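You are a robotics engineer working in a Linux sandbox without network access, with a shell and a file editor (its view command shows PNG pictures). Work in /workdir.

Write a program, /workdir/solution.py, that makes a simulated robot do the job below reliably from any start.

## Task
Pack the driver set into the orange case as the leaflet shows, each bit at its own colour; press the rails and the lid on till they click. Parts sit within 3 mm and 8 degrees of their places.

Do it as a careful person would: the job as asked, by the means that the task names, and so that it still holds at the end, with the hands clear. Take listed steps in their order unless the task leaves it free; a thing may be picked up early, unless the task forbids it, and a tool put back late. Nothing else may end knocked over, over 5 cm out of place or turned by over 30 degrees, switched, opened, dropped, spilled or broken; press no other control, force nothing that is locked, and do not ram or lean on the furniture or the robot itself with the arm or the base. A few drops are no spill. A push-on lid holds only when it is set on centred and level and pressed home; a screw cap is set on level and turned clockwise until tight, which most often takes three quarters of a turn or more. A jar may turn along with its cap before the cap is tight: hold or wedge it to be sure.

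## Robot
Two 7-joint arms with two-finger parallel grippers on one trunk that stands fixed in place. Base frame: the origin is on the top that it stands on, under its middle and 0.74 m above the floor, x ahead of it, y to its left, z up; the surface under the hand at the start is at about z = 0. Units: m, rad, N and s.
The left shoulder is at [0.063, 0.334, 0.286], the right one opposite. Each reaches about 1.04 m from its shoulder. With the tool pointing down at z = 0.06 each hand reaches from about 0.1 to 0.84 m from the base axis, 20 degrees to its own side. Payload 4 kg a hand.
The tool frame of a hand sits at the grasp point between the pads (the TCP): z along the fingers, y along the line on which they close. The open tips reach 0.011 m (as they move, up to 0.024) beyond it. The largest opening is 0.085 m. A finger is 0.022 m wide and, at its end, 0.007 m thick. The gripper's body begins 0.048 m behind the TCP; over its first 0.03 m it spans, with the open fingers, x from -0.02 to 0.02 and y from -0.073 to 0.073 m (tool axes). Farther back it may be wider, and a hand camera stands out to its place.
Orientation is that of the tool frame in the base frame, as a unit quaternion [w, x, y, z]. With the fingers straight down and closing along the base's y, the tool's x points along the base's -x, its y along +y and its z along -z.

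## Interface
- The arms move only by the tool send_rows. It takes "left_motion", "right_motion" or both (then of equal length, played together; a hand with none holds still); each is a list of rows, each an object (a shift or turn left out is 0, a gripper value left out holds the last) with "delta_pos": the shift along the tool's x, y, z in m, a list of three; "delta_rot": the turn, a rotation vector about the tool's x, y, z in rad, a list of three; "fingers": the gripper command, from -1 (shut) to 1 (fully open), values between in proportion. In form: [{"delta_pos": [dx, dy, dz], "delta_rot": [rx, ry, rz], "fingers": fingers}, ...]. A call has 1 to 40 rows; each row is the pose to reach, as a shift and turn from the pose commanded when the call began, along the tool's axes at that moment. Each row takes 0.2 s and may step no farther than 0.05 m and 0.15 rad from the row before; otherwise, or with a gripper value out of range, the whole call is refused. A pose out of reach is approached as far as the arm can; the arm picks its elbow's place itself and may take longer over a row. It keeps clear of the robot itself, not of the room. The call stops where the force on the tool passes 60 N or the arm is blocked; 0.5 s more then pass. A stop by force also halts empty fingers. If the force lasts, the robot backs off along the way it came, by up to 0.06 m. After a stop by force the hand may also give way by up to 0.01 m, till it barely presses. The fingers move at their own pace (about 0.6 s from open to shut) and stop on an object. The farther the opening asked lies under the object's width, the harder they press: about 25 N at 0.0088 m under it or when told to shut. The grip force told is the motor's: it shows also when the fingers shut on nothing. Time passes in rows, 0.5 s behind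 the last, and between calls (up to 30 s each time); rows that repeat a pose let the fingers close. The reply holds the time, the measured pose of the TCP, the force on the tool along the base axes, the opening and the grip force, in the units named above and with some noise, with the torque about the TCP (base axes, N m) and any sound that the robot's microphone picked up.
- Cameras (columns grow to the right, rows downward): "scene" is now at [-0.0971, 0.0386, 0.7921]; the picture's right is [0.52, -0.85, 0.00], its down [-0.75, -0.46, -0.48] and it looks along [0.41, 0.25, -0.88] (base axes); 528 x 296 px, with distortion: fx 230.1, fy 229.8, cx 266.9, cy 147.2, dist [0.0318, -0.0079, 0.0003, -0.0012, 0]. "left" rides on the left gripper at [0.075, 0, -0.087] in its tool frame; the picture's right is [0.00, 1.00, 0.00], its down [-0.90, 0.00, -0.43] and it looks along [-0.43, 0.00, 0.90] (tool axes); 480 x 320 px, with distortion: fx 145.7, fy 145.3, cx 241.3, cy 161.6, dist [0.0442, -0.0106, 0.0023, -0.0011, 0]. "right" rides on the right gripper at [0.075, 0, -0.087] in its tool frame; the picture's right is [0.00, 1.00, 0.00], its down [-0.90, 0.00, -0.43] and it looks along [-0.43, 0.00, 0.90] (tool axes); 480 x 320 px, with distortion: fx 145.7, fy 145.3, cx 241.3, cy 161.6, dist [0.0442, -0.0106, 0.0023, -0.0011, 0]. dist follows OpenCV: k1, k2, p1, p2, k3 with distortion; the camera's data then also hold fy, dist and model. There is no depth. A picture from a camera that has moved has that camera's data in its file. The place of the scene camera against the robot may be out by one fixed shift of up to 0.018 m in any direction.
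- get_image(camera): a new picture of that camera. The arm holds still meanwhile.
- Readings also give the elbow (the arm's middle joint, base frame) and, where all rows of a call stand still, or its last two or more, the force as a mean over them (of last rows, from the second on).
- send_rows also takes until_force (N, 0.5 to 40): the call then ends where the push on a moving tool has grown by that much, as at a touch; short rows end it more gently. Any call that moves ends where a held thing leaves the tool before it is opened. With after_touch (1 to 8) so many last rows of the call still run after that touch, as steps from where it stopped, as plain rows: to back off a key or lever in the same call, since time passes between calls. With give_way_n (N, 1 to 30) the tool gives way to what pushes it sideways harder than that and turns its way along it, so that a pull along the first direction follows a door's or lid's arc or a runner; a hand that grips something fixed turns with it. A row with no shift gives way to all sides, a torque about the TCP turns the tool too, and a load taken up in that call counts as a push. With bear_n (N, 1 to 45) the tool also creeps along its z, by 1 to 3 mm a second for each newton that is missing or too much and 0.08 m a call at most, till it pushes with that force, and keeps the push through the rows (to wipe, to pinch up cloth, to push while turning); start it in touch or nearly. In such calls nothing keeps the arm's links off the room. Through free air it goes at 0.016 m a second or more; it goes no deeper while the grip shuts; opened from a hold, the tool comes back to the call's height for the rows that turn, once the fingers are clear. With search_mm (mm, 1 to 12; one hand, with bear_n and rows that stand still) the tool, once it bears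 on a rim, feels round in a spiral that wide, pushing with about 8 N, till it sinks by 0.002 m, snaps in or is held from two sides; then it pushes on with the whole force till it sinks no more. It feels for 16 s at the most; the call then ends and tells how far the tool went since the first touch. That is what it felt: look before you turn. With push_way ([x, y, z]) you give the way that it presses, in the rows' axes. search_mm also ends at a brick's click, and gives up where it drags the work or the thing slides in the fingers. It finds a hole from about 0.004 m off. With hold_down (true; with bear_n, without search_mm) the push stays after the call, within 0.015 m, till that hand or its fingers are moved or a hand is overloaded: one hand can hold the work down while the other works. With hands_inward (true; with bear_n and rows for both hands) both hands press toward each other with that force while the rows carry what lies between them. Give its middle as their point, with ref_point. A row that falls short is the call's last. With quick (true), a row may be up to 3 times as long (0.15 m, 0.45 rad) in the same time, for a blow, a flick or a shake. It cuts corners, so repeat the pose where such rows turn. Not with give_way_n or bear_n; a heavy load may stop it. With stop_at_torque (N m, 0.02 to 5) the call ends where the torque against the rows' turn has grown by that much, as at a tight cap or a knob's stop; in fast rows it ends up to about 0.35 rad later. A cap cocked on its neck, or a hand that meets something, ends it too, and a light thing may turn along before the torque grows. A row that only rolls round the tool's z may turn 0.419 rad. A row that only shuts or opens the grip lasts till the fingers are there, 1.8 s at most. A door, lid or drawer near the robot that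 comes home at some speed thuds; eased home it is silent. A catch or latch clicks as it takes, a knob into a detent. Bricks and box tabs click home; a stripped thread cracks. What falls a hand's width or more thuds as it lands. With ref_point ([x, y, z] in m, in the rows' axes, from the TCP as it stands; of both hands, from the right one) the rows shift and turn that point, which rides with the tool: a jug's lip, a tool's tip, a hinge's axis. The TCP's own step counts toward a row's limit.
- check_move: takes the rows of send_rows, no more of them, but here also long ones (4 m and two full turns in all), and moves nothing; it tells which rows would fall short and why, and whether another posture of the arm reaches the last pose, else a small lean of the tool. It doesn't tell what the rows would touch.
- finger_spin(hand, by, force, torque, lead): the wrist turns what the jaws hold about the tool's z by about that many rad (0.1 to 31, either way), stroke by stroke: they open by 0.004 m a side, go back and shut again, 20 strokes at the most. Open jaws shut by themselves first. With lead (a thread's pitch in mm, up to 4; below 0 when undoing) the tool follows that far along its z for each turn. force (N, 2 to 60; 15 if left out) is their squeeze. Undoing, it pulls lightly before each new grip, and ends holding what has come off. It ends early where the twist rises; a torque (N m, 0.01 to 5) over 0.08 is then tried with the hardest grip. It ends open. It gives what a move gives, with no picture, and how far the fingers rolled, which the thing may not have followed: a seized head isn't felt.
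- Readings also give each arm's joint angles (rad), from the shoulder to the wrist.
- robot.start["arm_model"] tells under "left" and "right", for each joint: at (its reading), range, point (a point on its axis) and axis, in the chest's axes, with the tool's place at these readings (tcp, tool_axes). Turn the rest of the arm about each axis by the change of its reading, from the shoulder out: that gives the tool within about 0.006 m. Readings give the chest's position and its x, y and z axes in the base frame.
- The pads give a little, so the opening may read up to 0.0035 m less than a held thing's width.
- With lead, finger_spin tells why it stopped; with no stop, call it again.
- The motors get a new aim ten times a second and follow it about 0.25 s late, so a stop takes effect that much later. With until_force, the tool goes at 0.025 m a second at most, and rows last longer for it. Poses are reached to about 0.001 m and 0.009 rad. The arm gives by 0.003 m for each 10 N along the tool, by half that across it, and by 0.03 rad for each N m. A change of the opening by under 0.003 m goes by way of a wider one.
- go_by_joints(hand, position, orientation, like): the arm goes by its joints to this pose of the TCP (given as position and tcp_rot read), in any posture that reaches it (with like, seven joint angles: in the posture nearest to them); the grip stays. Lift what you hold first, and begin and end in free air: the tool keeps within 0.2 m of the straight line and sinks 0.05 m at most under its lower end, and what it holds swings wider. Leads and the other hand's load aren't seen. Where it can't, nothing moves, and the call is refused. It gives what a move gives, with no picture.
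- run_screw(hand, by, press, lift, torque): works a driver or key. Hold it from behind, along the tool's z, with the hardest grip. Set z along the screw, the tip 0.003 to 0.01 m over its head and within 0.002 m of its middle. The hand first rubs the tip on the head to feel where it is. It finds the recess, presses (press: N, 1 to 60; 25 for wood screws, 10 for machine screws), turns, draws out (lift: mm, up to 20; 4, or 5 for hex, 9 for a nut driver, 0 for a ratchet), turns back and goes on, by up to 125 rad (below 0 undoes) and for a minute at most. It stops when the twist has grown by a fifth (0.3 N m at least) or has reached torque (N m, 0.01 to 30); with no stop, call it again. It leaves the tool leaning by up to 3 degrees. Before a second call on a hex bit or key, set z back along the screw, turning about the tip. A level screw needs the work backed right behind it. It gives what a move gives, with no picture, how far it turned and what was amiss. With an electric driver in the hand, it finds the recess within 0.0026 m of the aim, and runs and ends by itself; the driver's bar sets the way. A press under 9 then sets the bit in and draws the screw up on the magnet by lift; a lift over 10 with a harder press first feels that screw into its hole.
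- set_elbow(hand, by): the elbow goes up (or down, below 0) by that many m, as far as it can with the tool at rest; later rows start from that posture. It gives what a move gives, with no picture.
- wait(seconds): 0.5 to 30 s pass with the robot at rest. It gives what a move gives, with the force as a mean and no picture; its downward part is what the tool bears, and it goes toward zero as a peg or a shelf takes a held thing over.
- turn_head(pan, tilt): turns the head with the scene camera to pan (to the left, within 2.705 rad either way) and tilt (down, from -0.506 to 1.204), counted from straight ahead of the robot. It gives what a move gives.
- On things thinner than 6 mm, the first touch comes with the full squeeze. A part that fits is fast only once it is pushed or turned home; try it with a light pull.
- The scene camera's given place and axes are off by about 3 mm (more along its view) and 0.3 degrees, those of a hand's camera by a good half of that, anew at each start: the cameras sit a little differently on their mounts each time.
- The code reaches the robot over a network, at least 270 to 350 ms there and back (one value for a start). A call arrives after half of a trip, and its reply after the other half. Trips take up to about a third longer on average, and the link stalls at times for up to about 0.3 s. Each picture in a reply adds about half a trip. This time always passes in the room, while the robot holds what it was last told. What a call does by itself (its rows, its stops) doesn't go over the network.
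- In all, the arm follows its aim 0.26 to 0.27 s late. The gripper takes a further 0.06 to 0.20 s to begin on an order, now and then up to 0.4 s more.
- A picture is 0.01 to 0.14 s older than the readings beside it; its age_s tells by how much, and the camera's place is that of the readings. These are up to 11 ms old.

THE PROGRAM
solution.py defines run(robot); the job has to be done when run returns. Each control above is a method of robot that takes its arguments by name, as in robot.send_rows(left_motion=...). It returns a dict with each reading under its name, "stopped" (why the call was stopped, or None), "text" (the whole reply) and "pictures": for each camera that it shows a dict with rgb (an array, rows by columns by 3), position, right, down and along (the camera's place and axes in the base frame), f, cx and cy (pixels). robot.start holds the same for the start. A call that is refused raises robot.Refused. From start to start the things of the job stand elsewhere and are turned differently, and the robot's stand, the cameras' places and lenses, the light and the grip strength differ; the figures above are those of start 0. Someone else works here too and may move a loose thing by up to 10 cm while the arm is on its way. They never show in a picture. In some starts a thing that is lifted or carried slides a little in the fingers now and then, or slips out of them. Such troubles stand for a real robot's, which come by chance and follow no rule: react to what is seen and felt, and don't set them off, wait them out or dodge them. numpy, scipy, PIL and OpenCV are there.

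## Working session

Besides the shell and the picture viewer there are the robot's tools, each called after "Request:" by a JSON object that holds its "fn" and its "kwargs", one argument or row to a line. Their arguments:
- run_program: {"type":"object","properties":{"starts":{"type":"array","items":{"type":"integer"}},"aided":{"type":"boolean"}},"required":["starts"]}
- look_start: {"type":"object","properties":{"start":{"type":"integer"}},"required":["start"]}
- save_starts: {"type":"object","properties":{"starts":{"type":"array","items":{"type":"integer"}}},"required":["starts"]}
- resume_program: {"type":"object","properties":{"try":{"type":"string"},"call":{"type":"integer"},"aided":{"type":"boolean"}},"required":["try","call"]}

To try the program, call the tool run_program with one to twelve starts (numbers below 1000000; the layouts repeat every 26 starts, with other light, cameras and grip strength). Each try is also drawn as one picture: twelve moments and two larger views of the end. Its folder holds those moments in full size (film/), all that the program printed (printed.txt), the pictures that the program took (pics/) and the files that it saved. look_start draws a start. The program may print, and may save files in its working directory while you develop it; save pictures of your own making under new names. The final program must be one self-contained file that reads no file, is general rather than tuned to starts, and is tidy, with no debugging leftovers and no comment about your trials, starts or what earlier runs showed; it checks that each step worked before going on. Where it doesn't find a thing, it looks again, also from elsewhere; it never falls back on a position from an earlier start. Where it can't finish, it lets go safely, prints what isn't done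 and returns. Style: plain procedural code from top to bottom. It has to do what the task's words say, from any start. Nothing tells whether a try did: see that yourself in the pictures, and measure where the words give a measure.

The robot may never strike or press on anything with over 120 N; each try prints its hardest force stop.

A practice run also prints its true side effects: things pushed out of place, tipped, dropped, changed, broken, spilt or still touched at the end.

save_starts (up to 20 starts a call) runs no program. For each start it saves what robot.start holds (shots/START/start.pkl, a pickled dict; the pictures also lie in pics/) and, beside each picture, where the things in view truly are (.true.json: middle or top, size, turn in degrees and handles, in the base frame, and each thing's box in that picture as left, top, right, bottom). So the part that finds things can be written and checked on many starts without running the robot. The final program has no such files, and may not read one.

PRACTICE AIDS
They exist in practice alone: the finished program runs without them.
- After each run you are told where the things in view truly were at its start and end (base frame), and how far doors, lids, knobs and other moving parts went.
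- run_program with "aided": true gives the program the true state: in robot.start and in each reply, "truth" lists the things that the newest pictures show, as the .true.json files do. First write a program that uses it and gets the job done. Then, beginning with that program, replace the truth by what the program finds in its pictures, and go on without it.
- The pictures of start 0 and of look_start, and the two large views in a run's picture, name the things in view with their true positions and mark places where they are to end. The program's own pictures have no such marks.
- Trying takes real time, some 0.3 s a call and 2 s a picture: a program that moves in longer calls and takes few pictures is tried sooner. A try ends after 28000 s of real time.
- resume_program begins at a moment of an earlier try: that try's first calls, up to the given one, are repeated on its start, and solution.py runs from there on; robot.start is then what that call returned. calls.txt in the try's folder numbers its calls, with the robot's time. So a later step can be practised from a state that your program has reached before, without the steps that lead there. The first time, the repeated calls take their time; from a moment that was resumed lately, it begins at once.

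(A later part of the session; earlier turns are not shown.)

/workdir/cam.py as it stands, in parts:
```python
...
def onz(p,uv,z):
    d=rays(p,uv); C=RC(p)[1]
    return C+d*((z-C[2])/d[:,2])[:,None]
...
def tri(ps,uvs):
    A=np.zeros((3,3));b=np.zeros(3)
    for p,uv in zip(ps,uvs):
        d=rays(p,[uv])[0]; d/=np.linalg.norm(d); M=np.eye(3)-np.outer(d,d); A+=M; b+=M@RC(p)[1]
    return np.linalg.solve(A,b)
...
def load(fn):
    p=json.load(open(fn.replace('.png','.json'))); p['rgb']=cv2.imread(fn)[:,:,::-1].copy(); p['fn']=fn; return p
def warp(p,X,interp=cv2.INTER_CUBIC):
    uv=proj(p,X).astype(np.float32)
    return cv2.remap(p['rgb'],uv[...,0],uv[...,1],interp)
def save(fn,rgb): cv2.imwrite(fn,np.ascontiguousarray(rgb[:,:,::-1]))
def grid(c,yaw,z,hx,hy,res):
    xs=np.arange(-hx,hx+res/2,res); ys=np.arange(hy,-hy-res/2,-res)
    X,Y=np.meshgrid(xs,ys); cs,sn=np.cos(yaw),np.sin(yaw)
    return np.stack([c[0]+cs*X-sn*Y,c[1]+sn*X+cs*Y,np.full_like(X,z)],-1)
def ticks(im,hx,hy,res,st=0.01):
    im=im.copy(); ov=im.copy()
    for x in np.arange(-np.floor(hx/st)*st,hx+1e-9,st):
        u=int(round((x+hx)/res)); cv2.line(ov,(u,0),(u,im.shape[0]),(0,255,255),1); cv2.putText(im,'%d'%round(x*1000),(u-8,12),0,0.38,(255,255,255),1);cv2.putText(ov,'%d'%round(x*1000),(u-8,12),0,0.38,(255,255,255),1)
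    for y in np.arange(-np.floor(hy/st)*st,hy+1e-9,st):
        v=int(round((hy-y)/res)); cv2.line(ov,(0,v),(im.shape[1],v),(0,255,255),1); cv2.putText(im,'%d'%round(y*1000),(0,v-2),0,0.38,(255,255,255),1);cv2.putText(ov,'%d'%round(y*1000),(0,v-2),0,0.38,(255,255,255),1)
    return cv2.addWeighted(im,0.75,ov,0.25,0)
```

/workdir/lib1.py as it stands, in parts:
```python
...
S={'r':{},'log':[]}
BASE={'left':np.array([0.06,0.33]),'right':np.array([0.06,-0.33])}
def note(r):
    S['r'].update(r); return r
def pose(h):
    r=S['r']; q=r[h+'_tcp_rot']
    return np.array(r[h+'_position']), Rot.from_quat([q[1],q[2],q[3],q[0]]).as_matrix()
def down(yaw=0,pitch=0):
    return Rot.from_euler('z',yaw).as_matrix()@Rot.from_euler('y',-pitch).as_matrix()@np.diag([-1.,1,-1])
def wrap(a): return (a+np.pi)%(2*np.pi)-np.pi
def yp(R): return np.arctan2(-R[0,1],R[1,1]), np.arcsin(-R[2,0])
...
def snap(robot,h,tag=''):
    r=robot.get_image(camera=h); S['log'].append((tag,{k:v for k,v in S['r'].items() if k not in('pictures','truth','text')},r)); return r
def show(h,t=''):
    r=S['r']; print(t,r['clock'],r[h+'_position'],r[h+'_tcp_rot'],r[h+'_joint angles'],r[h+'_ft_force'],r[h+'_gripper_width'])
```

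View /workdir/tmp/a.png

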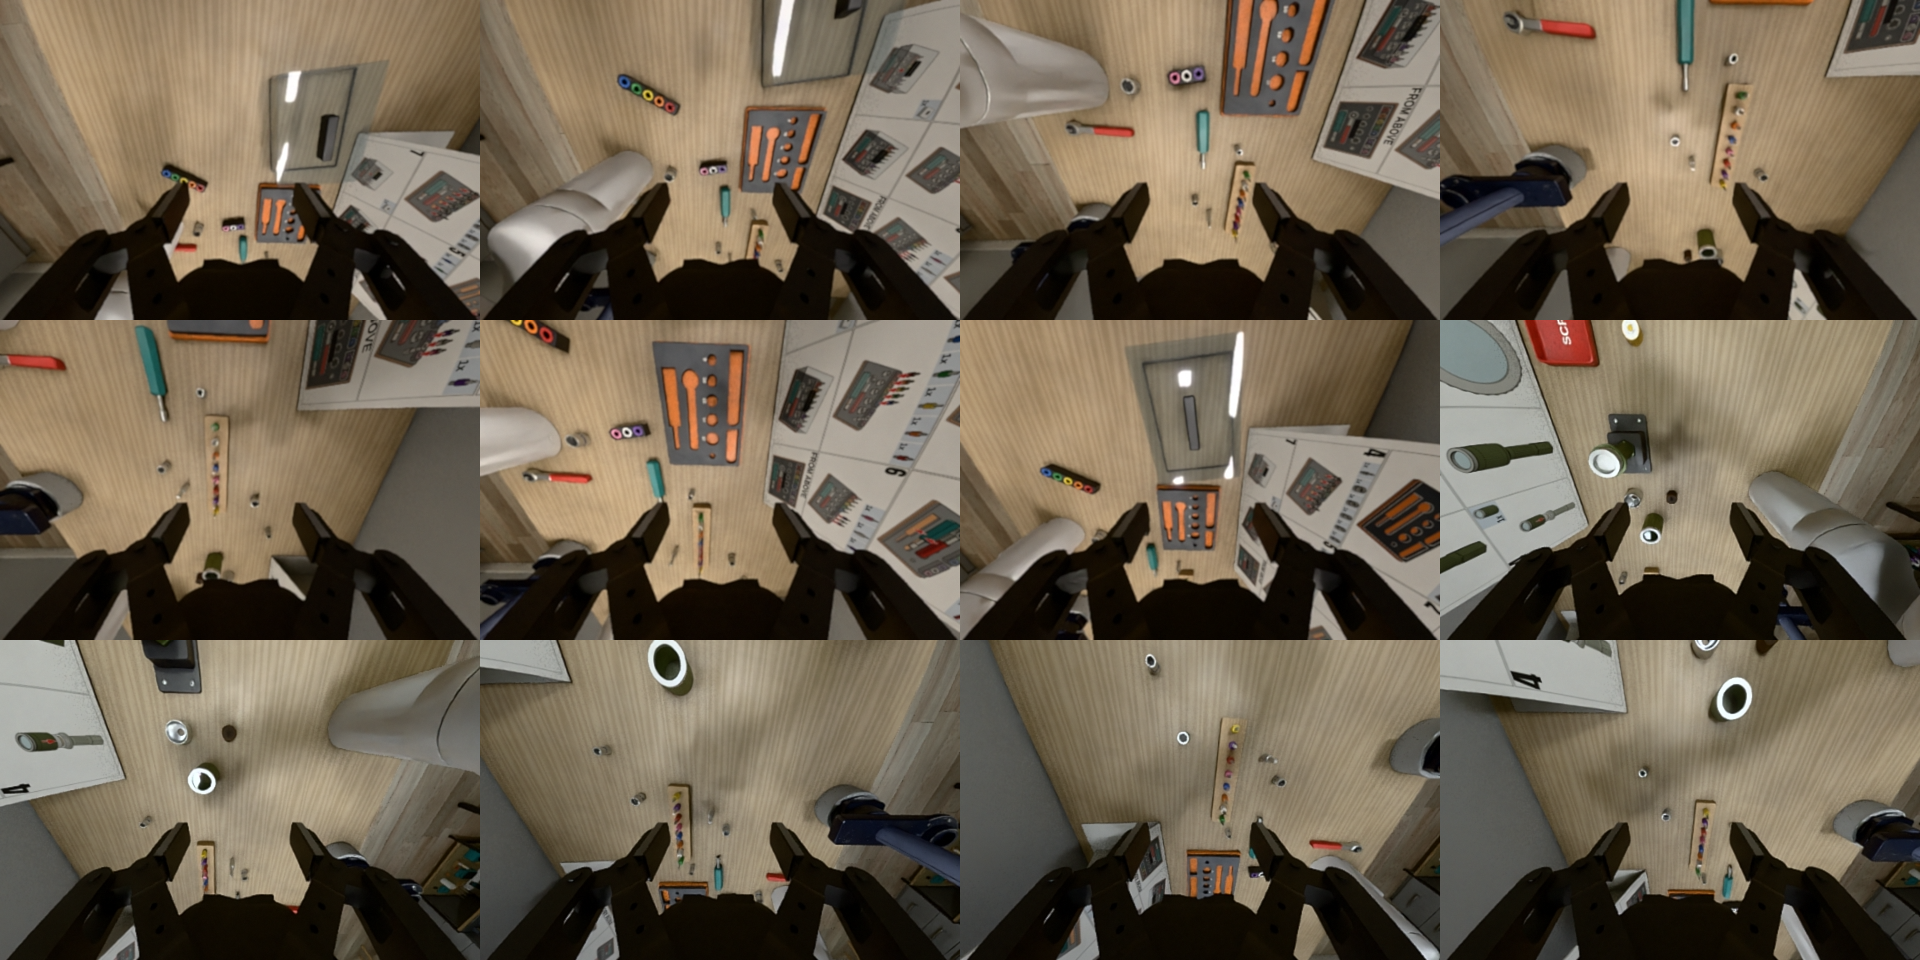

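View /workdir/tmp/b.png

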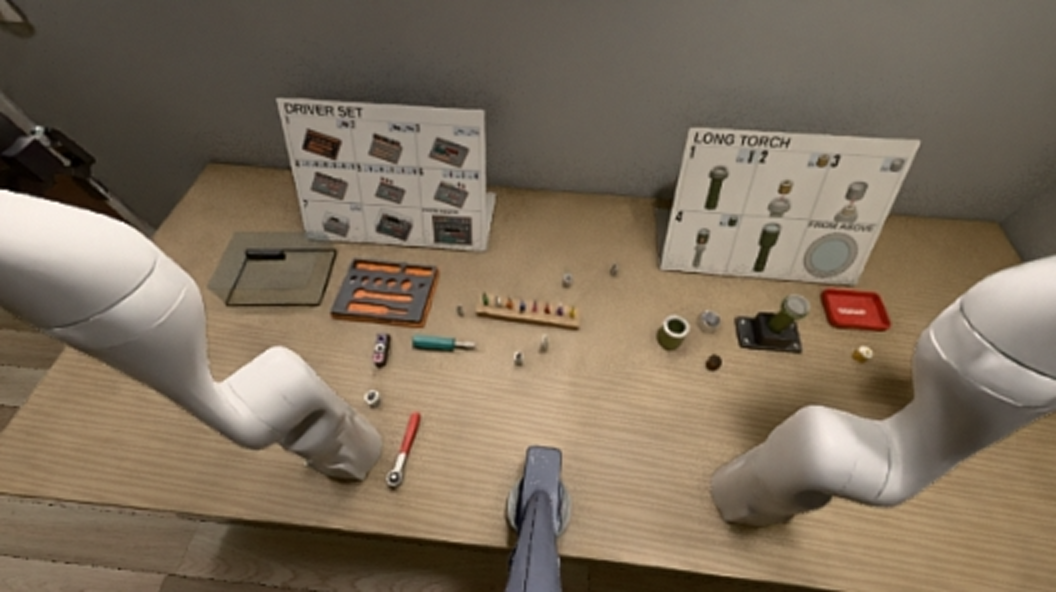

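```bash
cd /workdir; python3 - <<'E'
import pickle,numpy as np
from scipy.spatial.transform import Rotation as Rot
np.set_printoptions(precision=4,suppress=True,linewidth=200)
for s in (2,9):
  st=pickle.load(open(f'shots/{s}/start.pkl','rb'))
  for h in ('left','right'):
    m=st['arm_model'][h]; R=np.eye(3); ax=[]
    for a,p,d in zip(m['axis'],m['point'],-np.array(m['at'])):
        ax.append((R@a).round(2).tolist()); R=R@Rot.from_rotvec(np.array(a)/np.linalg.norm(a)*d).as_matrix()
    print(h,ax)
E
cat > lib2.py <<'E'
def fk(h,q):
    m=S['model'][h]; R=np.eye(3); t=S['chest'].copy(); pts=[]; ax=[]
    for a,p,d in zip(m['axis'],m['point'],np.array(q)-m['at']):
        a=np.array(a)/np.linalg.norm(a); pts.append(R@p+t); ax.append(R@a)
        Rk=cv2.Rodrigues(a*d)[0]; t=t+R@(p-Rk@p); R=R@Rk
    return R@m['tcp']+t,R@np.array(m['tool_axes']).T,np.array(pts),np.array(ax)
def ik(h,p,R):
    sg=1 if h=='left' else -1
    w=p-0.3095*R[:,2]-np.r_[BASE[h],0.286]; d=np.linalg.norm(w); az=np.arctan2(w[1],w[0])
    q4=np.arccos(np.clip((d*d-0.4208**2-0.3143**2)/(2*0.4208*0.3143),-1,1))
    q2=np.arctan2(np.hypot(*w[:2]),w[2])-np.arctan2(0.3143*np.sin(q4),0.4208+0.3143*np.cos(q4))
    M=Rot.from_euler('ZY',[az,q2+q4]).as_matrix().T@R@np.diag([-1.,-1,1])
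    a,b,c=Rot.from_matrix(M).as_euler('ZYZ')
    return np.array([-sg*az,q2,0,q4,sg*a,b,sg*c])
def quat(R):
    q=Rot.from_matrix(R).as_quat(); return [float(v) for v in (q[3],q[0],q[1],q[2])]
def gj(robot,h,p,R):
    p=np.array(p,float); q=ik(h,p,R)
    r=note(robot.go_by_joints(hand=h,position=list(p),orientation=quat(R),like=list(q))); S[h]=(p,R)
    if r['stopped']: print('STOP',r['stopped'])
    return q
def rows(robot,h,poses,g=None,**kw):
    p0,R0=S[h]
    rs=[{'delta_pos':list(R0.T@(p-p0)),'delta_rot':list(Rot.from_matrix(R0.T@R).as_rotvec())} for p,R in poses]
    if g is not None:
        for r in rs: r['fingers']=g
    r=note(robot.send_rows(**{h+'_motion':rs},**kw)); S[h]=poses[-1]
    if r['stopped']: print('STOP',r['stopped']); S[h]=pose(h)
    return r
def err(h,tp=None):
    p,R=pose(h); p0,R0=tp or S[h]
    return np.r_[p-p0,Rot.from_matrix(R@R0.T).as_rotvec()]*1000
def init(robot):
    note(robot.start); S['model']=robot.start.get('arm_model'); S['chest']=np.array(robot.start['chest position'])
    np.set_printoptions(precision=3,suppress=True,linewidth=200)
    for h in BASE: S[h]=pose(h)
def run(robot):
    t=time.time()
    try: init(robot); main(robot)
    except Exception:
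        import traceback,sys; traceback.print_exc(file=sys.stdout)
    finally:
        pickle.dump(S['log'],open('out.pkl','wb')); print('real',t,time.time()-t)
        print(' '*3000)
E
cat lib1.py lib2.py > solution.py; cat >> solution.py <<'E'
def main(robot):
    h='left'
    q=gj(robot,'right',[0.25,-0.65,0.35],down(2)); print(q); show('right')
    for p,y in [((0.3,0.1,0.15),3),((0.4,-0.1,0.15),1.5),((0.4,0.2,0.15),-1),((0.35,0.15,0.12),2.5)]:
        q=gj(robot,h,p,down(y)); print(q,(fk(h,q)[0]-p)*1000); show(h); print(err(h).round(1))
    p,R=S[h]
    if abs(robot.start['left_position'][0]-0.416)<1e-3:
        for k in list(range(1,16))+list(range(14,-11,-1)):
            rows(robot,h,[(p+[k*0.0002,0,0],R)]); print(round(k*0.2,1),err(h,(p,R)).round(1))
    else:
        rng=np.random.default_rng(0)
        for name in ('vert','diag','dither'):
          for k in range(10):
            pp=p+[k*0.0002,0,0]
            if name=='vert': P=[(pp+[0,0,0.01],R)]*2+[(pp,R)]*2
            if name=='diag': P=[(pp+[0.006,0.006,0.012],Rot.from_rotvec([0.03,0.03,0.05]).as_matrix()@R)]*2+[(pp,R)]*2
            if name=='dither': P=[(pp+a*np.array([0.002,0.002,0.003]),Rot.from_rotvec(a*np.array([0.01,0.01,0.02])).as_matrix()@R) for a in (-0.8)**np.arange(12)]+[(pp,R)]
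            rows(robot,h,P); print(name,err(h).round(1))
        for g in (1,0,-0.4,-0.7,-1):
            rows(robot,h,[(np.array([0.33,0.12,0.1]),R),(np.array([0.3,0.09,0.08]),R)] if g==1 else [S[h]],g)
            if g==1: rows(robot,h,[(np.array([0.27,0.09,0.06]),R),(np.array([0.24,0.11,0.04]),R),(np.array([0.22,0.12,0.03]),R)])
            p,R=S[h]; rows(robot,h,[S[h]]*3,g)
            r=rows(robot,h,[(p-[0,0,0.001*k],R) for k in range(1,30)],until_force=3); show(h,'touch')
            rows(robot,h,[S[h]]*3); show(h,'still')
            rows(robot,h,[(p,R)]); print(err(h).round(1))
        print(r['text'])
E
```

```text
left [[0.0, 0.0, -1.0], [0.0, 1.0, 0.0], [-0.0, -0.0, 1.0], [-0.0, 1.0, 0.0], [-0.0, 0.0, 1.0], [-0.0, 1.0, 0.0], [-0.0, -0.0, 1.0]]
right [[0.0, 0.0, 1.0], [-0.0, 1.0, 0.0], [-0.0, -0.0, -1.0], [-0.0, 1.0, -0.0], [0.0, -0.0, -1.0], [-0.0, 1.0, -0.0], [0.0, -0.0, -1.0]]
left [[0.0, 0.0, -1.0], [0.0, 1.0, 0.0], [0.0, 0.0, 1.0], [0.0, 1.0, -0.0], [0.0, -0.0, 1.0], [0.0, 1.0, 0.0], [0.0, -0.0, 1.0]]
right [[0.0, 0.0, 1.0], [-0.0, 1.0, 0.0], [-0.0, 0.0, -1.0], [-0.0, 1.0, -0.0], [-0.0, 0.0, -1.0], [-0.0, 1.0, 0.0], [-0.0, -0.0, -1.0]]
```

Request:
{"fn": "run_program", "kwargs": {
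  "starts": [5,1]
}}

```text
start 5: the program ran to its end; ended at 84 s after 45 calls; force stops 0; side effects: none; picture: runs/008_start5/film.png
truly, at the start (base frame, m): orange driver case middle [0.354, 0.159, 0.01], turned -92.0 degrees; red collar bit middle [0.425, -0.187, 0.033], turned -94.0 degrees; orange collar bit middle [0.431, -0.109, 0.033], turned -94.0 degrees; yellow collar bit middle [0.422, -0.239, 0.033], turned -94.0 degrees; green collar bit middle [0.434, -0.057, 0.033], turned -94.0 degrees; blue collar bit middle [0.429, -0.135, 0.033], turned -94.0 degrees; purple collar bit middle [0.424, -0.213, 0.033], turned -94.0 degrees; white collar bit middle [0.432, -0.083, 0.033], turned -94.0 degrees; pink collar bit middle [0.427, -0.161, 0.033], turned -94.0 degrees; eight millimetre socket middle [0.329, 0.022, 0.014], turned -176.0 degrees; ten millimetre socket middle [0.199, -0.179, 0.014], turned 122.0 degrees; twelve millimetre socket middle [0.492, 0.163, 0.014], turned 137.0 degrees; fourteen millimetre socket middle [0.316, -0.148, 0.014], turned 106.0 degrees; seventeen millimetre socket middle [0.38, 0.005, 0.014], turned -44.0 degrees; extension bar middle [0.252, -0.122, 0.027], turned -80.0 degrees; ratchet middle [0.222, -0.028, 0.012], turned 176.0 degrees
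truly, at the end (base frame, m): orange driver case middle [0.354, 0.159, 0.01], turned -92.0 degrees; red collar bit middle [0.425, -0.187, 0.033], turned -94.0 degrees; orange collar bit middle [0.431, -0.109, 0.033], turned -94.0 degrees; yellow collar bit middle [0.422, -0.239, 0.033], turned -94.0 degrees; green collar bit middle [0.434, -0.057, 0.033], turned -94.0 degrees; blue collar bit middle [0.429, -0.135, 0.033], turned -94.0 degrees; purple collar bit middle [0.424, -0.213, 0.033], turned -94.0 degrees; white collar bit middle [0.432, -0.083, 0.033], turned -94.0 degrees; pink collar bit middle [0.427, -0.161, 0.033], turned -94.0 degrees; eight millimetre socket middle [0.329, 0.022, 0.014], turned -176.0 degrees; ten millimetre socket middle [0.199, -0.179, 0.014], turned 122.0 degrees; twelve millimetre socket middle [0.492, 0.163, 0.014], turned 137.0 degrees; fourteen millimetre socket middle [0.316, -0.148, 0.014], turned 106.0 degrees; seventeen millimetre socket middle [0.38, 0.005, 0.014], turned -44.0 degrees; extension bar middle [0.252, -0.122, 0.027], turned -80.0 degrees; ratchet middle [0.222, -0.028, 0.012], turned 176.0 degrees

start 1: the program ran to its end; ended at 149 s after 61 calls; force stops 0; side effects: none; picture: runs/008_start1/film.png
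truly, at the start (base frame, m): orange driver case middle [0.33, 0.184, 0.01], turned -95.0 degrees; red collar bit middle [0.454, -0.181, 0.033], turned -99.0 degrees; orange collar bit middle [0.465, -0.104, 0.033], turned -99.0 degrees; yellow collar bit middle [0.446, -0.232, 0.033], turned -99.0 degrees; green collar bit middle [0.473, -0.052, 0.033], turned -99.0 degrees; blue collar bit middle [0.461, -0.129, 0.033], turned -99.0 degrees; purple collar bit middle [0.45, -0.207, 0.033], turned -99.0 degrees; white collar bit middle [0.469, -0.078, 0.033], turned -99.0 degrees; pink collar bit middle [0.458, -0.155, 0.033], turned -99.0 degrees; eight millimetre socket middle [0.524, -0.003, 0.014], turned -162.0 degrees; ten millimetre socket middle [0.388, -0.201, 0.014], turned 67.0 degrees; twelve millimetre socket middle [0.48, 0.152, 0.014], turned -29.0 degrees; fourteen millimetre socket middle [0.214, -0.225, 0.014], turned -71.0 degrees; seventeen millimetre socket middle [0.213, -0.11, 0.014], turned 1.0 degrees; extension bar middle [0.259, -0.113, 0.027], turned -77.0 degrees; ratchet middle [0.189, 0.017, 0.012], turned 143.0 degrees
truly, at the end (base frame, m): orange driver case middle [0.33, 0.184, 0.01], turned -95.0 degrees; red collar bit middle [0.454, -0.181, 0.033], turned -99.0 degrees; orange collar bit middle [0.465, -0.104, 0.033], turned -99.0 degrees; yellow collar bit middle [0.446, -0.232, 0.033], turned -99.0 degrees; green collar bit middle [0.473, -0.052, 0.033], turned -99.0 degrees; blue collar bit middle [0.461, -0.129, 0.033], turned -99.0 degrees; purple collar bit middle [0.45, -0.207, 0.033], turned -99.0 degrees; white collar bit middle [0.469, -0.078, 0.033], turned -99.0 degrees; pink collar bit middle [0.458, -0.155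, 0.033], turned -99.0 degrees; eight millimetre socket middle [0.524, -0.003, 0.014], turned -162.0 degrees; ten millimetre socket middle [0.388, -0.201, 0.014], turned 67.0 degrees; twelve millimetre socket middle [0.48, 0.152, 0.014], turned -29.0 degrees; fourteen millimetre socket middle [0.214, -0.225, 0.014], turned -71.0 degrees; seventeen millimetre socket middle [0.213, -0.11, 0.014], turned 1.0 degrees; extension bar middle [0.259, -0.113, 0.027], turned -77.0 degrees; ratchet middle [0.189, 0.017, 0.012], turned 143.0 degrees
```

```bash
cd /workdir; cut -c1-200 runs/008_start5/printed.txt;  cut -c1-250 runs/008_start1/printed.txt | tail -n +15
```

```text
[-1.035  0.145  0.     1.563 -0.     1.434 -0.107]
 8.2 [0.25, -0.6499, 0.3499] [-0.001, 0.841, -0.541, 0.0] [-0.991, 0.143, 0.058, 1.564, -0.01, 1.436, -0.093] [-0.9, 0.3, 0.3] 0.085
[ 0.764  0.285  0.     2.108 -0.     0.749 -0.623] [-0.842 -0.999 -0.185]
 18.5 [0.3, 0.1, 0.1497] [0.001, 0.998, -0.071, 0.0] [0.731, 0.286, -0.033, 2.108, 0.012, 0.747, -0.632] [-0.1, 0.5, 0.6] 0.0853
[ 0.   0.  -0.3 -2.   0.1 -0.5]
[0.902 0.7   0.    1.362 0.    1.079 0.74 ] [-0.896 -0.832 -0.154]
 23.5 [0.3993, -0.0998, 0.1498] [0.001, -0.683, 0.731, 0.002] [0.887, 0.702, -0.024, 1.36, 0.019, 1.084, 0.726] [0.2, -1.2, -0.6] 0.0853
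[-0.7  0.2 -0.2  4.3  1.3  2.9]
[ 0.365  0.344  0.     2.013  0.     0.784 -2.507] [-0.27  -1.331 -0.182]
 33.8 [0.4004, 0.1999, 0.1502] [0.002, 0.48, 0.877, 0.0] [0.4, 0.34, 0.049, 2.018, -0.024, 0.78, -2.477] [0.4, 0.4, 0.5] 0.0853
[ 0.4 -0.1  0.2 -1.9 -3.5 -1.6]
[0.555 0.365 0.    2.123 0.    0.653 0.086] [-0.6   -1.124 -0.194]
 42.2 [0.3501, 0.1504, 0.1204] [-0.001, 0.949, -0.314, 0.001] [0.524, 0.365, -0.037, 2.122, 0.024, 0.654, 0.061] [-0.7, 1.0, -0.3] 0.0853
[ 0.1  0.4  0.4  1.3 -2.5  2.5]
0.2 [ 0.1  0.3  0.4  1.3 -2.5  2.5]
0.4 [ 0.1  0.3  0.4  1.3 -2.5  2.5]
0.6 [ 0.1  0.3  0.4  1.3 -2.5  2.5]
0.8 [ 1.4 -0.4 -0.7  1.9 -0.6  2.5]
1.0 [ 1.4 -0.4 -0.6  1.3 -2.5  2.5]
1.2 [ 1.4 -0.3 -0.6  1.3 -2.5  2.5]
1.4 [ 1.7 -0.5  0.3  1.3 -2.5  2.5]
1.6 [ 1.6 -0.4  0.2  1.3 -2.5  2.5]
1.8 [ 1.5 -1.4 -1.   1.9 -0.6  2.5]
2.0 [ 2.6 -0.1  0.4  1.3 -2.5  2.5]
2.2 [ 2.6 -1.   0.1  1.3 -2.5  2.5]
2.4 [ 2.6 -0.9  0.1  1.3 -2.5  2.5]
2.6 [ 2.6 -0.9  0.1  1.3 -2.5  2.5]
2.8 [ 2.6 -0.9  0.1  1.3 -2.5  2.5]
3.0 [ 2.6 -0.9  0.1  1.3 -2.5  2.5]
2.8 [ 2.4 -0.2  0.   1.3 -2.5  2.5]
2.6 [ 2.5 -0.3  0.1  1.3 -2.5  2.5]
2.4 [ 3.  -1.1  0.1  1.3 -2.5  2.5]
2.2 [ 2.6  0.   0.1  1.3 -2.5  2.5]
2.0 [ 2.7 -0.1  0.1  1.3 -2.5  2.5]
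1.8 [ 1.5 -0.3 -0.1  1.3 -2.5  2.5]
1.6 [ 1.6 -0.3  0.   1.3 -2.5  2.5]
1.4 [ 1.6 -0.3  0.   1.3 -2.5  2.5]
1.2 [ 1.6 -0.3  0.   1.3 -2.5  2.5]
1.0 [ 1.6 -0.3  0.   1.3 -2.5  2.5]
0.8 [ 0.4 -0.6 -0.2  1.3 -2.5  2.5]
0.6 [ 0.5 -0.6 -0.1  1.3 -2.5  2.5]
0.4 [ 0.5 -0.6 -0.1  1.3 -2.5  2.5]
0.2 [-0.7  0.1 -0.1  1.3 -2.5  2.5]
0.0 [-0.5  0.  -0.1  1.3 -2.5  2.5]
-0.2 [-0.5  0.  -0.1  1.3 -2.5  2.5]
-0.4 [-0.6  0.  -0.1  1.3 -2.5  2.5]
-0.6 [-0.9  1.2 -0.2  1.3 -2.5  2.5]
-0.8 [-0.8  1.1 -0.1  1.3 -2.5  2.5]
-1.0 [-1.4 -0.3  0.   1.3 -2.5  2.5]
-1.2 [-1.4 -0.2  0.   1.3 -2.5  2.5]
-1.4 [-1.4 -0.2  0.   1.3 -2.5  2.5]
-1.6 [-1.8  1.  -0.2  1.3 -2.5  2.5]
-1.8 [-1.4 -0.4  0.1  1.3 -2.5  2.5]
-2.0 [-3.1  0.7 -0.3  1.3 -2.5  2.5]
real 1797944533.2278605 51.78084707260132
                                                                                                                                                                                                        
vert [-0.5  1.2  1.1  1.9 -0.6 -1.3]
vert [ 0.1 -0.7  0.1  1.9 -0.6 -1.3]
vert [-1.1  0.1 -1.   1.9 -0.6 -1.3]
vert [-0.4 -1.  -0.7  1.9 -0.6 -1.3]
vert [-0.7 -0.4  0.5  1.3 -2.5 -1.3]
vert [-0.3  0.1 -0.4  1.9 -0.6 -1.3]
vert [ 0.1  0.2 -0.1  1.9 -0.6 -1.3]
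vert [ 0.2 -0.1 -0.2  1.9 -0.6 -1.3]
vert [ 0.2 -0.7  0.2  1.9 -0.6 -1.3]
vert [ 0.8 -0.4  1.   1.3 -2.5 -1.3]
diag [ 0.9 -0.6  0.4  2.5  1.3 -1.3]
diag [-0.6 -1.2 -0.6  3.8 -1.3  2.5]
diag [-0.1 -2.3  0.1  0.   0.   5. ]
diag [-0.2 -2.   0.2  3.2  3.2  0.6]
diag [-0.6 -1.1  0.3 -3.8  1.3  0.6]
diag [ 0.1  0.1 -0.1 -1.9  0.6  5. ]
diag [-0.3 -1.1 -0.9 -0.6 -1.9  0.6]
diag [-0.3 -0.7  0.5 -3.8  1.3  2.5]
diag [-0.5 -1.   0.7  4.4  0.6  0.6]
diag [-0.8 -1.2  0.9  1.3 -2.5 -1.3]
dither [ 0.3 -1.2  0.8  1.9 -0.6 -3.2]
dither [ 0.1 -0.8 -0.2  0.6  1.9 -1.3]
dither [ 0.7 -1.  -0.1  1.9 -0.6 -3.2]
dither [ 0.8  0.  -0.4  1.3 -2.5 -1.3]
dither [ 0.4 -0.9  0.2  2.5  1.3  2.5]
dither [ 0.7 -0.5  0.  -1.3  2.5 -1.3]
dither [-0.3 -1.1  0.3 -2.5 -1.3 -1.3]
dither [ 0.5 -1.3 -0.1 -0.6 -1.9 -1.3]
dither [ 0.2 -1.2  0.9  1.3 -2.5  2.5]
dither [-0.4 -0.4 -0.3 -1.9  0.6 -1.3]
STOP stopped in row 3 (left hand): the force on the tool changed by as much as was asked; the commanded pose now lies on the row's line, as far along as the tool got
touch 115.2 [0.2217, 0.1196, 0.0307] [0.0, 0.949, -0.317, 0.001] [0.913, 0.525, 0.003, 2.443, -0.009, 0.171, -0.257] [0.1, -0.7, 0.8] 0.0849
still 116.6 [0.2216, 0.1197, 0.0307] [0.0, 0.949, -0.317, 0.001] [0.913, 0.525, 0.002, 2.443, -0.009, 0.171, -0.257] [0.0, -0.1, 0.6] 0.0849
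[ 0.1 -1.4  0.5 -1.3 -3.8 -1.3]
STOP stopped in row 9 (left hand): the force on the tool changed by as much as was asked; the commanded pose now lies on the row's line, as far along as the tool got
touch 123.2 [0.2187, 0.1192, 0.0219] [0.001, 0.95, -0.312, -0.001] [0.915, 0.557, -0.003, 2.45, -0.017, 0.136, -0.264] [-0.3, 0.4, 0.3] 0.0427
still 124.7 [0.2186, 0.1193, 0.0219] [0.001, 0.95, -0.312, -0.002] [0.913, 0.557, -0.003, 2.45, -0.017, 0.136, -0.264] [0.3, 0.3, 1.0] 0.0427
[ 0.5  0.6  0.8 -1.3  2.5 -1.3]
STOP stopped in row 9 (left hand): the force on the tool changed by as much as was asked; the commanded pose now lies on the row's line, as far along as the tool got
touch 131.3 [0.2206, 0.1202, 0.0238] [-0.001, 0.949, -0.317, 0.002] [0.925, 0.55, 0.009, 2.452, -0.01, 0.138, -0.264] [0.1, 0.0, 0.0] 0.0259
still 132.8 [0.2206, 0.1202, 0.0238] [-0.001, 0.949, -0.317, 0.002] [0.925, 0.548, 0.01, 2.452, -0.01, 0.138, -0.264] [-0.2, 0.3, -1.0] 0.0259
[ 0.1 -0.2 -0.2 -3.2  3.2 -1.3]
STOP stopped in row 8 (left hand): the force on the tool changed by as much as was asked; the commanded pose now lies on the row's line, as far along as the tool got
touch 138.9 [0.2193, 0.1199, 0.0244] [0.002, 0.949, -0.316, -0.001] [0.909, 0.548, -0.005, 2.45, -0.012, 0.145, -0.257] [0.4, -0.4, -0.2] 0.013
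still 140.4 [0.2193, 0.1199, 0.0244] [0.002, 0.949, -0.316, -0.001] [0.908, 0.548, -0.005, 2.45, -0.012, 0.145, -0.257] [-0.3, 0.1, 0.4] 0.013
[ 0.1  0.5  0.2 -3.2  3.2 -1.3]
STOP stopped in row 8 (left hand): the force on the tool changed by as much as was asked; the commanded pose now lies on the row's line, as far along as the tool got
touch 146.6 [0.2201, 0.1198, 0.0242] [-0.001, 0.949, -0.316, -0.001] [0.92, 0.55, 0.005, 2.447, -0.01, 0.15, -0.262] [0.1, 0.1, 0.3] 0.0
still 148.1 [0.22, 0.12, 0.0242] [-0.001, 0.949, -0.316, -0.001] [0.92, 0.55, 0.005, 2.447, -0.01, 0.15, -0.262] [1.3, -0.5, 0.4] 0.0
[ 0.   0.4 -0.1  2.5  1.3 -1.3]
clock: 146.6
left_position: [0.2201, 0.1198, 0.0242]
left_tcp_rot: [-0.001, 0.949, -0.316, -0.001]
left_ft_force: [0.1, 0.1, 0.3]
left_torque: [-0.03, -0.01, 0.03]
left_gripper_width: 0.0
left_grip_force: 19.4
left_joint angles: [0.92, 0.55, 0.005, 2.447, -0.01, 0.15, -0.262]
left_elbow: [0.1962, 0.1605, 0.6439]
right_position: [0.2499, -0.6497, 0.3495]
right_tcp_rot: [0.0, 0.842, -0.54, -0.002]
right_ft_force: [-0.6, 0.1, 0.0]
right_torque: [0.01, 0.0, -0.03]
right_gripper_width: 0.0852
right_grip_force: 0.1
right_joint angles: [-0.998, 0.145, 0.045, 1.562, -0.005, 1.436, -0.096]
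right_elbow: [0.0883, -0.3849, 0.7037]
left joints allow a turn about the tool's z of: [4.712, -4.189]
chest position: [-0.0001, 0.0001, 0.2861]
chest axes: [[1.0, 0.0, 0.0], [0.0, 1.0, 0.0], [0.0, 0.0, 1.0]]
head pan, tilt: [0.248, 1.073]
stopped in row 8 (left hand): the force on the tool changed by as much as was asked; the commanded pose now lies on the row's line, as far along as the tool got
real 1797944531.2814205 92.34515738487244
                                                                                                                                                                                                                                                          
```

```bash
cd /workdir; cat >> cam.py <<'E'
def side(p,c,hx=0.015,z0=-0.005,z1=0.065,res=0.0001):
    d=np.array(c[:2])-p['position'][:2]; d/=np.linalg.norm(d); t=np.array([d[1],-d[0]])
    U,Z=np.meshgrid(np.arange(-hx,hx+res/2,res),np.arange(z1,z0-res/2,-res))
    im=warp(p,np.stack([c[0]+U*t[0],c[1]+U*t[1],Z],-1)).copy()
    for z in np.arange(0,z1,0.01):
        v=int((z1-z)/res); cv2.line(im,(0,v),(40,v),(0,255,255),1); cv2.putText(im,'%d'%round(z*1000),(0,v-2),0,0.4,(255,255,255),1)
    return im
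E
python3 - <<'E'
from cam import *
import pickle
R='runs/006_start2/pics/'
p=load(R+'035_left.png'); q=load(R+'033_left.png')
ims=[side(p,(0.457,-0.136)),side(p,(0.459,-0.11)),side(q,(0.464,-0.032)),side(q,(0.454,-0.188)),side(q,(0.452,-0.214))]
p=load(R+'012_left.png'); ims.append(side(p,(0.142,-0.03)))
save('tmp/a.png',np.hstack(ims))
# lid
a=load(R+'007_left.png'); b=load(R+'042_left.png'); c=load(R+'040_left.png')
A=lambda u,v:((u-644+0.5)/2.3-0.5+100,(v+0.5)/2.3-0.5+40); B=lambda u,v:((u-644+0.5)/2.3-0.5+100,(v-506+0.5)/2.3-0.5)
F=onz(a,[A(847,222),A(1106,164),A(890,418)],0); print(F,np.linalg.norm(F[1]-F[0]),np.linalg.norm(F[2]-F[0]),(F[1]+F[2])/2)
print('top',tri([a,b],[A(1153,123),B(1226,687)]),tri([a,b],[A(1214,390),B(1200,977)]),tri([a,b],[A(802,200),B(763,805)]))
print('handle',tri([a,b],[A(1087,297),B(1094,918)]),tri([a,b],[A(941,329),B(939,951)]))
for z in (0.08,0.085,0.09):
    F=onz(a,[A(935,301),A(1082,267),A(1087,297),A(941,329)],z); print(z,F.mean(0),np.linalg.norm(F[1]-F[0]),np.linalg.norm(F[3]-F[0]))
E
```

```text
[[3.46543413e-01 3.59391383e-01 0.00000000e+00]
 [3.03316499e-01 5.50582886e-01 0.00000000e+00]
 [4.91700796e-01 3.91795403e-01 2.77555756e-17]] 0.1960172365281492 0.14873024699804718 [3.97508648e-01 4.71189145e-01 1.38777878e-17]
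top [0.3043425  0.5487588  0.06686937] [0.44701669 0.58010362 0.0682562 ] [0.3478991  0.36374658 0.07504537]
handle [0.39724038 0.50752494 0.08614432] [0.41242487 0.4365529  0.09091104]
0.08 [0.39848294 0.47145458 0.08      ] 0.07619434974764959 0.014521399892160117
0.085 [0.39819192 0.47084932 0.085     ] 0.07395069987286598 0.014093796832909249
0.09 [0.3979009  0.47024406 0.09      ] 0.07170704999808244 0.013666193773658337
```

View /workdir/tmp/a.png

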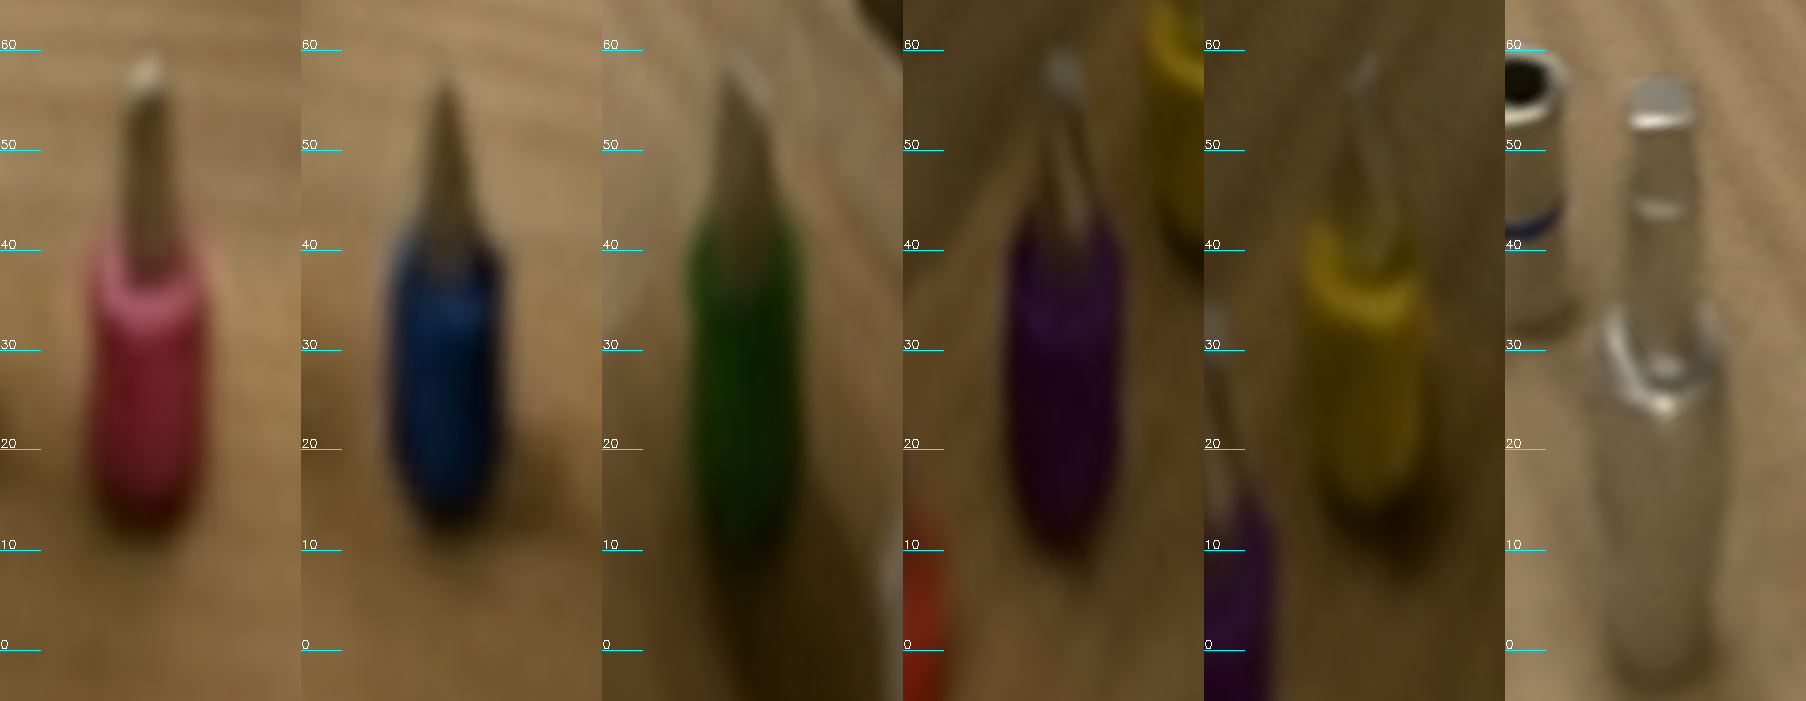

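```bash
cd /workdir; cat > exp3.py <<'E'
T={}
def see(robot,h,tag):
    r=snap(robot,h,tag)
    for t in r['truth']: T[t['name']]=t
    return {t['name']:t for t in r['truth']}
def line(robot,h,p,R=None,g=None,step=0.02,hold=0,**kw):
    p0,R0=S[h]; p=np.array(p,float); R=R0 if R is None else R; w=Rot.from_matrix(R@R0.T).as_rotvec()
    n=int(max(1,np.ceil(np.linalg.norm(p-p0)/step),np.ceil(np.linalg.norm(w)/0.14)))
    p0_,R0_=S[h]
    P=[(p0+(p-p0)*s,Rot.from_rotvec(w*s).as_matrix()@R0) for s in list(np.arange(1,n+1)/n)+[1]*hold]
    rs=[{'delta_pos':list(R0.T@(a-p0)),'delta_rot':list(Rot.from_matrix(R0.T@b).as_rotvec())} for a,b in P]
    if g is not None:
        for r in rs: r['fingers']=float(np.clip(g/0.0425-1,-1,1))
    r=note(robot.send_rows(**{h+'_motion':rs},**kw)); S[h]=(p,R)
    if r['stopped'] or 'bear_n' in kw: S[h]=(pose(h)[0],R)
    extra(r); return r
def extra(r):
    for l in r['text'].split('\n'):
        if not l.startswith(('clock','left_','right_','chest','head','left joints','right joints')): print('    >',l[:260])
def st(h,t):
    r=S['r']; print('  ',t,r['clock'],r[h+'_position'],r[h+'_ft_force'],r[h+'_gripper_width'],r[h+'_grip_force'])
def inhand(h,t,tag):
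    if not t: print('  ',tag,'not in truth'); return
    p,R=pose(h); print('  ',tag,(R.T@(t['centre']-p)*1000).round(1),'yaw',round(np.degrees(wrap(np.radians(t['yaw'])-yp(R)[0]))),'tilt',t['tilt'])
PARTS=[('long bit rail',-0.0363,0.054,0,0.0115,0.020,0),('short bit rail',0.056,0.054,0,0.0115,0.020,0),('ratchet',0,-0.019,0,0.005,0.014,0),('teal bit driver',-0.0015,-0.052,0,0.007,0.025,-0.012),
('eight millimetre socket',-0.076,0.016,1,0.014,0.013,0),('ten millimetre socket',-0.05,0.016,1,0.014,0.015,0),('twelve millimetre socket',-0.022,0.016,1,0.014,0.017,0),('fourteen millimetre socket',0.008,0.016,1,0.014,0.02,0),('seventeen millimetre socket',0.041,0.016,1,0.014,0.023,0),('extension bar',EXTX,0.016,1,0.019,0.013,0)]
PARTS+=[(c+' collar bit',x,0.054,2,0.022,0.012,0) for c,x in zip('red orange yellow green blue purple white pink'.split(),[-0.0763,-0.0563,-0.0363,-0.0163,0.0037,0.036,0.056,0.076])]
PARK={'left':([0.05,0.8,0.35],down(np.pi/2+1)),'right':([0.0,-0.8,0.35],down(-np.pi/2-1))}
def main(robot):
    for t in robot.start['truth']: T[t['name']]=t
    gj(robot,'right',*PARK['right']); note(robot.turn_head(pan=2.5,tilt=-0.4)); see(robot,'scene','x'); see(robot,'right','x')
    for p in ((0.3,0.55,0.22),(0.33,0.3,0.22),(0.35,0.05,0.22),(0.42,-0.1,0.22)): gj(robot,'left',p,down(-np.pi/2-0.3)); see(robot,'left','survey')
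    cur='left'; done=[]
    for name,u,v,kind,tip,w,off in PARTS:
        if name not in T or (kind==2 and ('long' if u<0.02 else 'short')+' bit rail' not in done): print('skip',name); continue
        c=T['orange driver case']; a=np.radians(c['yaw']); ex=np.array([np.cos(a),np.sin(a)]); ey=np.array([-ex[1],ex[0]])
        dst=np.array(c['centre'][:2])+ex*(u+off)+ey*v
        best=None
        t=T[name]; src=np.array(t['centre'][:2]); b=np.radians(t['yaw'])
        if np.hypot(*src)<0.17 or src[0]>0.6: print('skip',name); continue
        for h in BASE:
            if not all(0.27<np.linalg.norm(x-BASE[h])<0.7 for x in (src,dst)): continue
            for y0 in ([b,b+np.pi] if kind!=1 else np.arange(12)*np.pi/6):
                for y1 in ([a+y0-b] if kind==0 else [a,a+np.pi]):
                    q0=ik(h,np.r_[src,0.1],down(y0))[6]; q1=ik(h,np.r_[dst,0.1],down(y1))[6]
                    cost=abs(q0-q1)+10*(max(abs(q0),abs(q1))>2.8)+3*(h!=cur)+(5*abs(np.cos(y0)-1) if src[0]>0.46 and kind==1 else 0)
                    if best is None or cost<best[0]: best=(cost,h,y0,y1)
        if not best: print('skip',name); continue
        _,h,y0,y1=best; print(name,h)
        if h!=cur: gj(robot,cur,*PARK[cur]); see(robot,cur,'x'); cur=h
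        gj(robot,h,np.r_[src+0.04*np.array([np.cos(y0),np.sin(y0)])*(src[0]<0.46),0.12],down(y0)); see(robot,h,'look:'+name)
        for k in range(2):
            t=T[name]; b1=np.radians(t['yaw']); src=np.array(t['centre'][:2])+off*np.array([np.cos(b1),np.sin(b1)])
            if kind!=1: y0+=wrap(b1-b); b=b1
            line(robot,h,np.r_[src,0.12],down(y0),g=w+0.022)
            line(robot,h,np.r_[src,t['foot_top_z'][1]+0.04]); see(robot,h,'hover:'+name)
            if T[name]['centre']==t['centre']: break
            print('MOVED')
        line(robot,h,np.r_[src,tip+0.024],step=0.005,until_force=4); st(h,'down')
        line(robot,h,S[h][0],g=0); st(h,'shut')
        if S['r'][h+'_gripper_width']<0.004: line(robot,h,np.r_[src,0.12],g=0.04); continue
        inhand(h,see(robot,h,'grip:'+name).get(name),'grip')
        line(robot,h,np.r_[src,0.13]); 
        gj(robot,h,np.r_[dst,0.13],down(y1)); extra(S['r']); inhand(h,see(robot,h,'carry:'+name).get(name),'carry')
        z0=0.02+tip+0.024 if kind<2 else 0.032+tip-0.008+0.024
        line(robot,h,np.r_[dst,z0+0.008]); inhand(h,see(robot,h,'over:'+name).get(name),'over')
        if S['r'][h+'_gripper_width']<0.004: print('LOST',T[name]); line(robot,h,np.r_[dst,0.13],g=0.04); continue
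        line(robot,h,np.r_[dst,z0-0.02],step=0.002,until_force=3); st(h,'touch depth %.1f'%((z0-pose(h)[0][2])*1000))
        if z0-pose(h)[0][2]<0.003:
            line(robot,h,S[h][0],hold=2,bear_n=8,search_mm=3); st(h,'search depth %.1f'%((z0-pose(h)[0][2])*1000))
        if 'rail' in name:
            for f in (10,20,30):
                r=line(robot,h,S[h][0],hold=6,bear_n=f); st(h,'bear %d depth %.1f'%(f,(z0-pose(h)[0][2])*1000))
                if 'click' in r['text']: break
        line(robot,h,S[h][0],g=w+0.008); st(h,'open')
        line(robot,h,np.r_[S[h][0][:2],0.13]); t=see(robot,h,'after:'+name).get(name)
        if t:
            c=T['orange driver case']; d=np.array(t['centre'][:2])-c['centre'][:2]
            print('   RESULT %.1f %.1f'%(1000*(d@ex-u),1000*(d@ey-v)),t['foot_top_z'],t['yaw']-c['yaw'],t['tilt'],'case',c['centre'],c['yaw'])
        done.append(name)
E
python3 - <<'E'
from cam import *
import pickle
L=pickle.load(open(f'runs/007_start4/out.pkl','rb'))
ims=[]
for tag,st,r in L:
    if tag=='cal':
        p=r['pictures']['left']; ims.append(ticks(warp(p,grid((0.306,-0.002),np.radians(-85),0.02,0.1,0.08,0.00025)),0.1,0.08,0.00025))
save('tmp/a.png',np.vstack([np.hstack(ims[:2]),np.hstack(ims[2:])]))
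E
```

```text
(no output)
```

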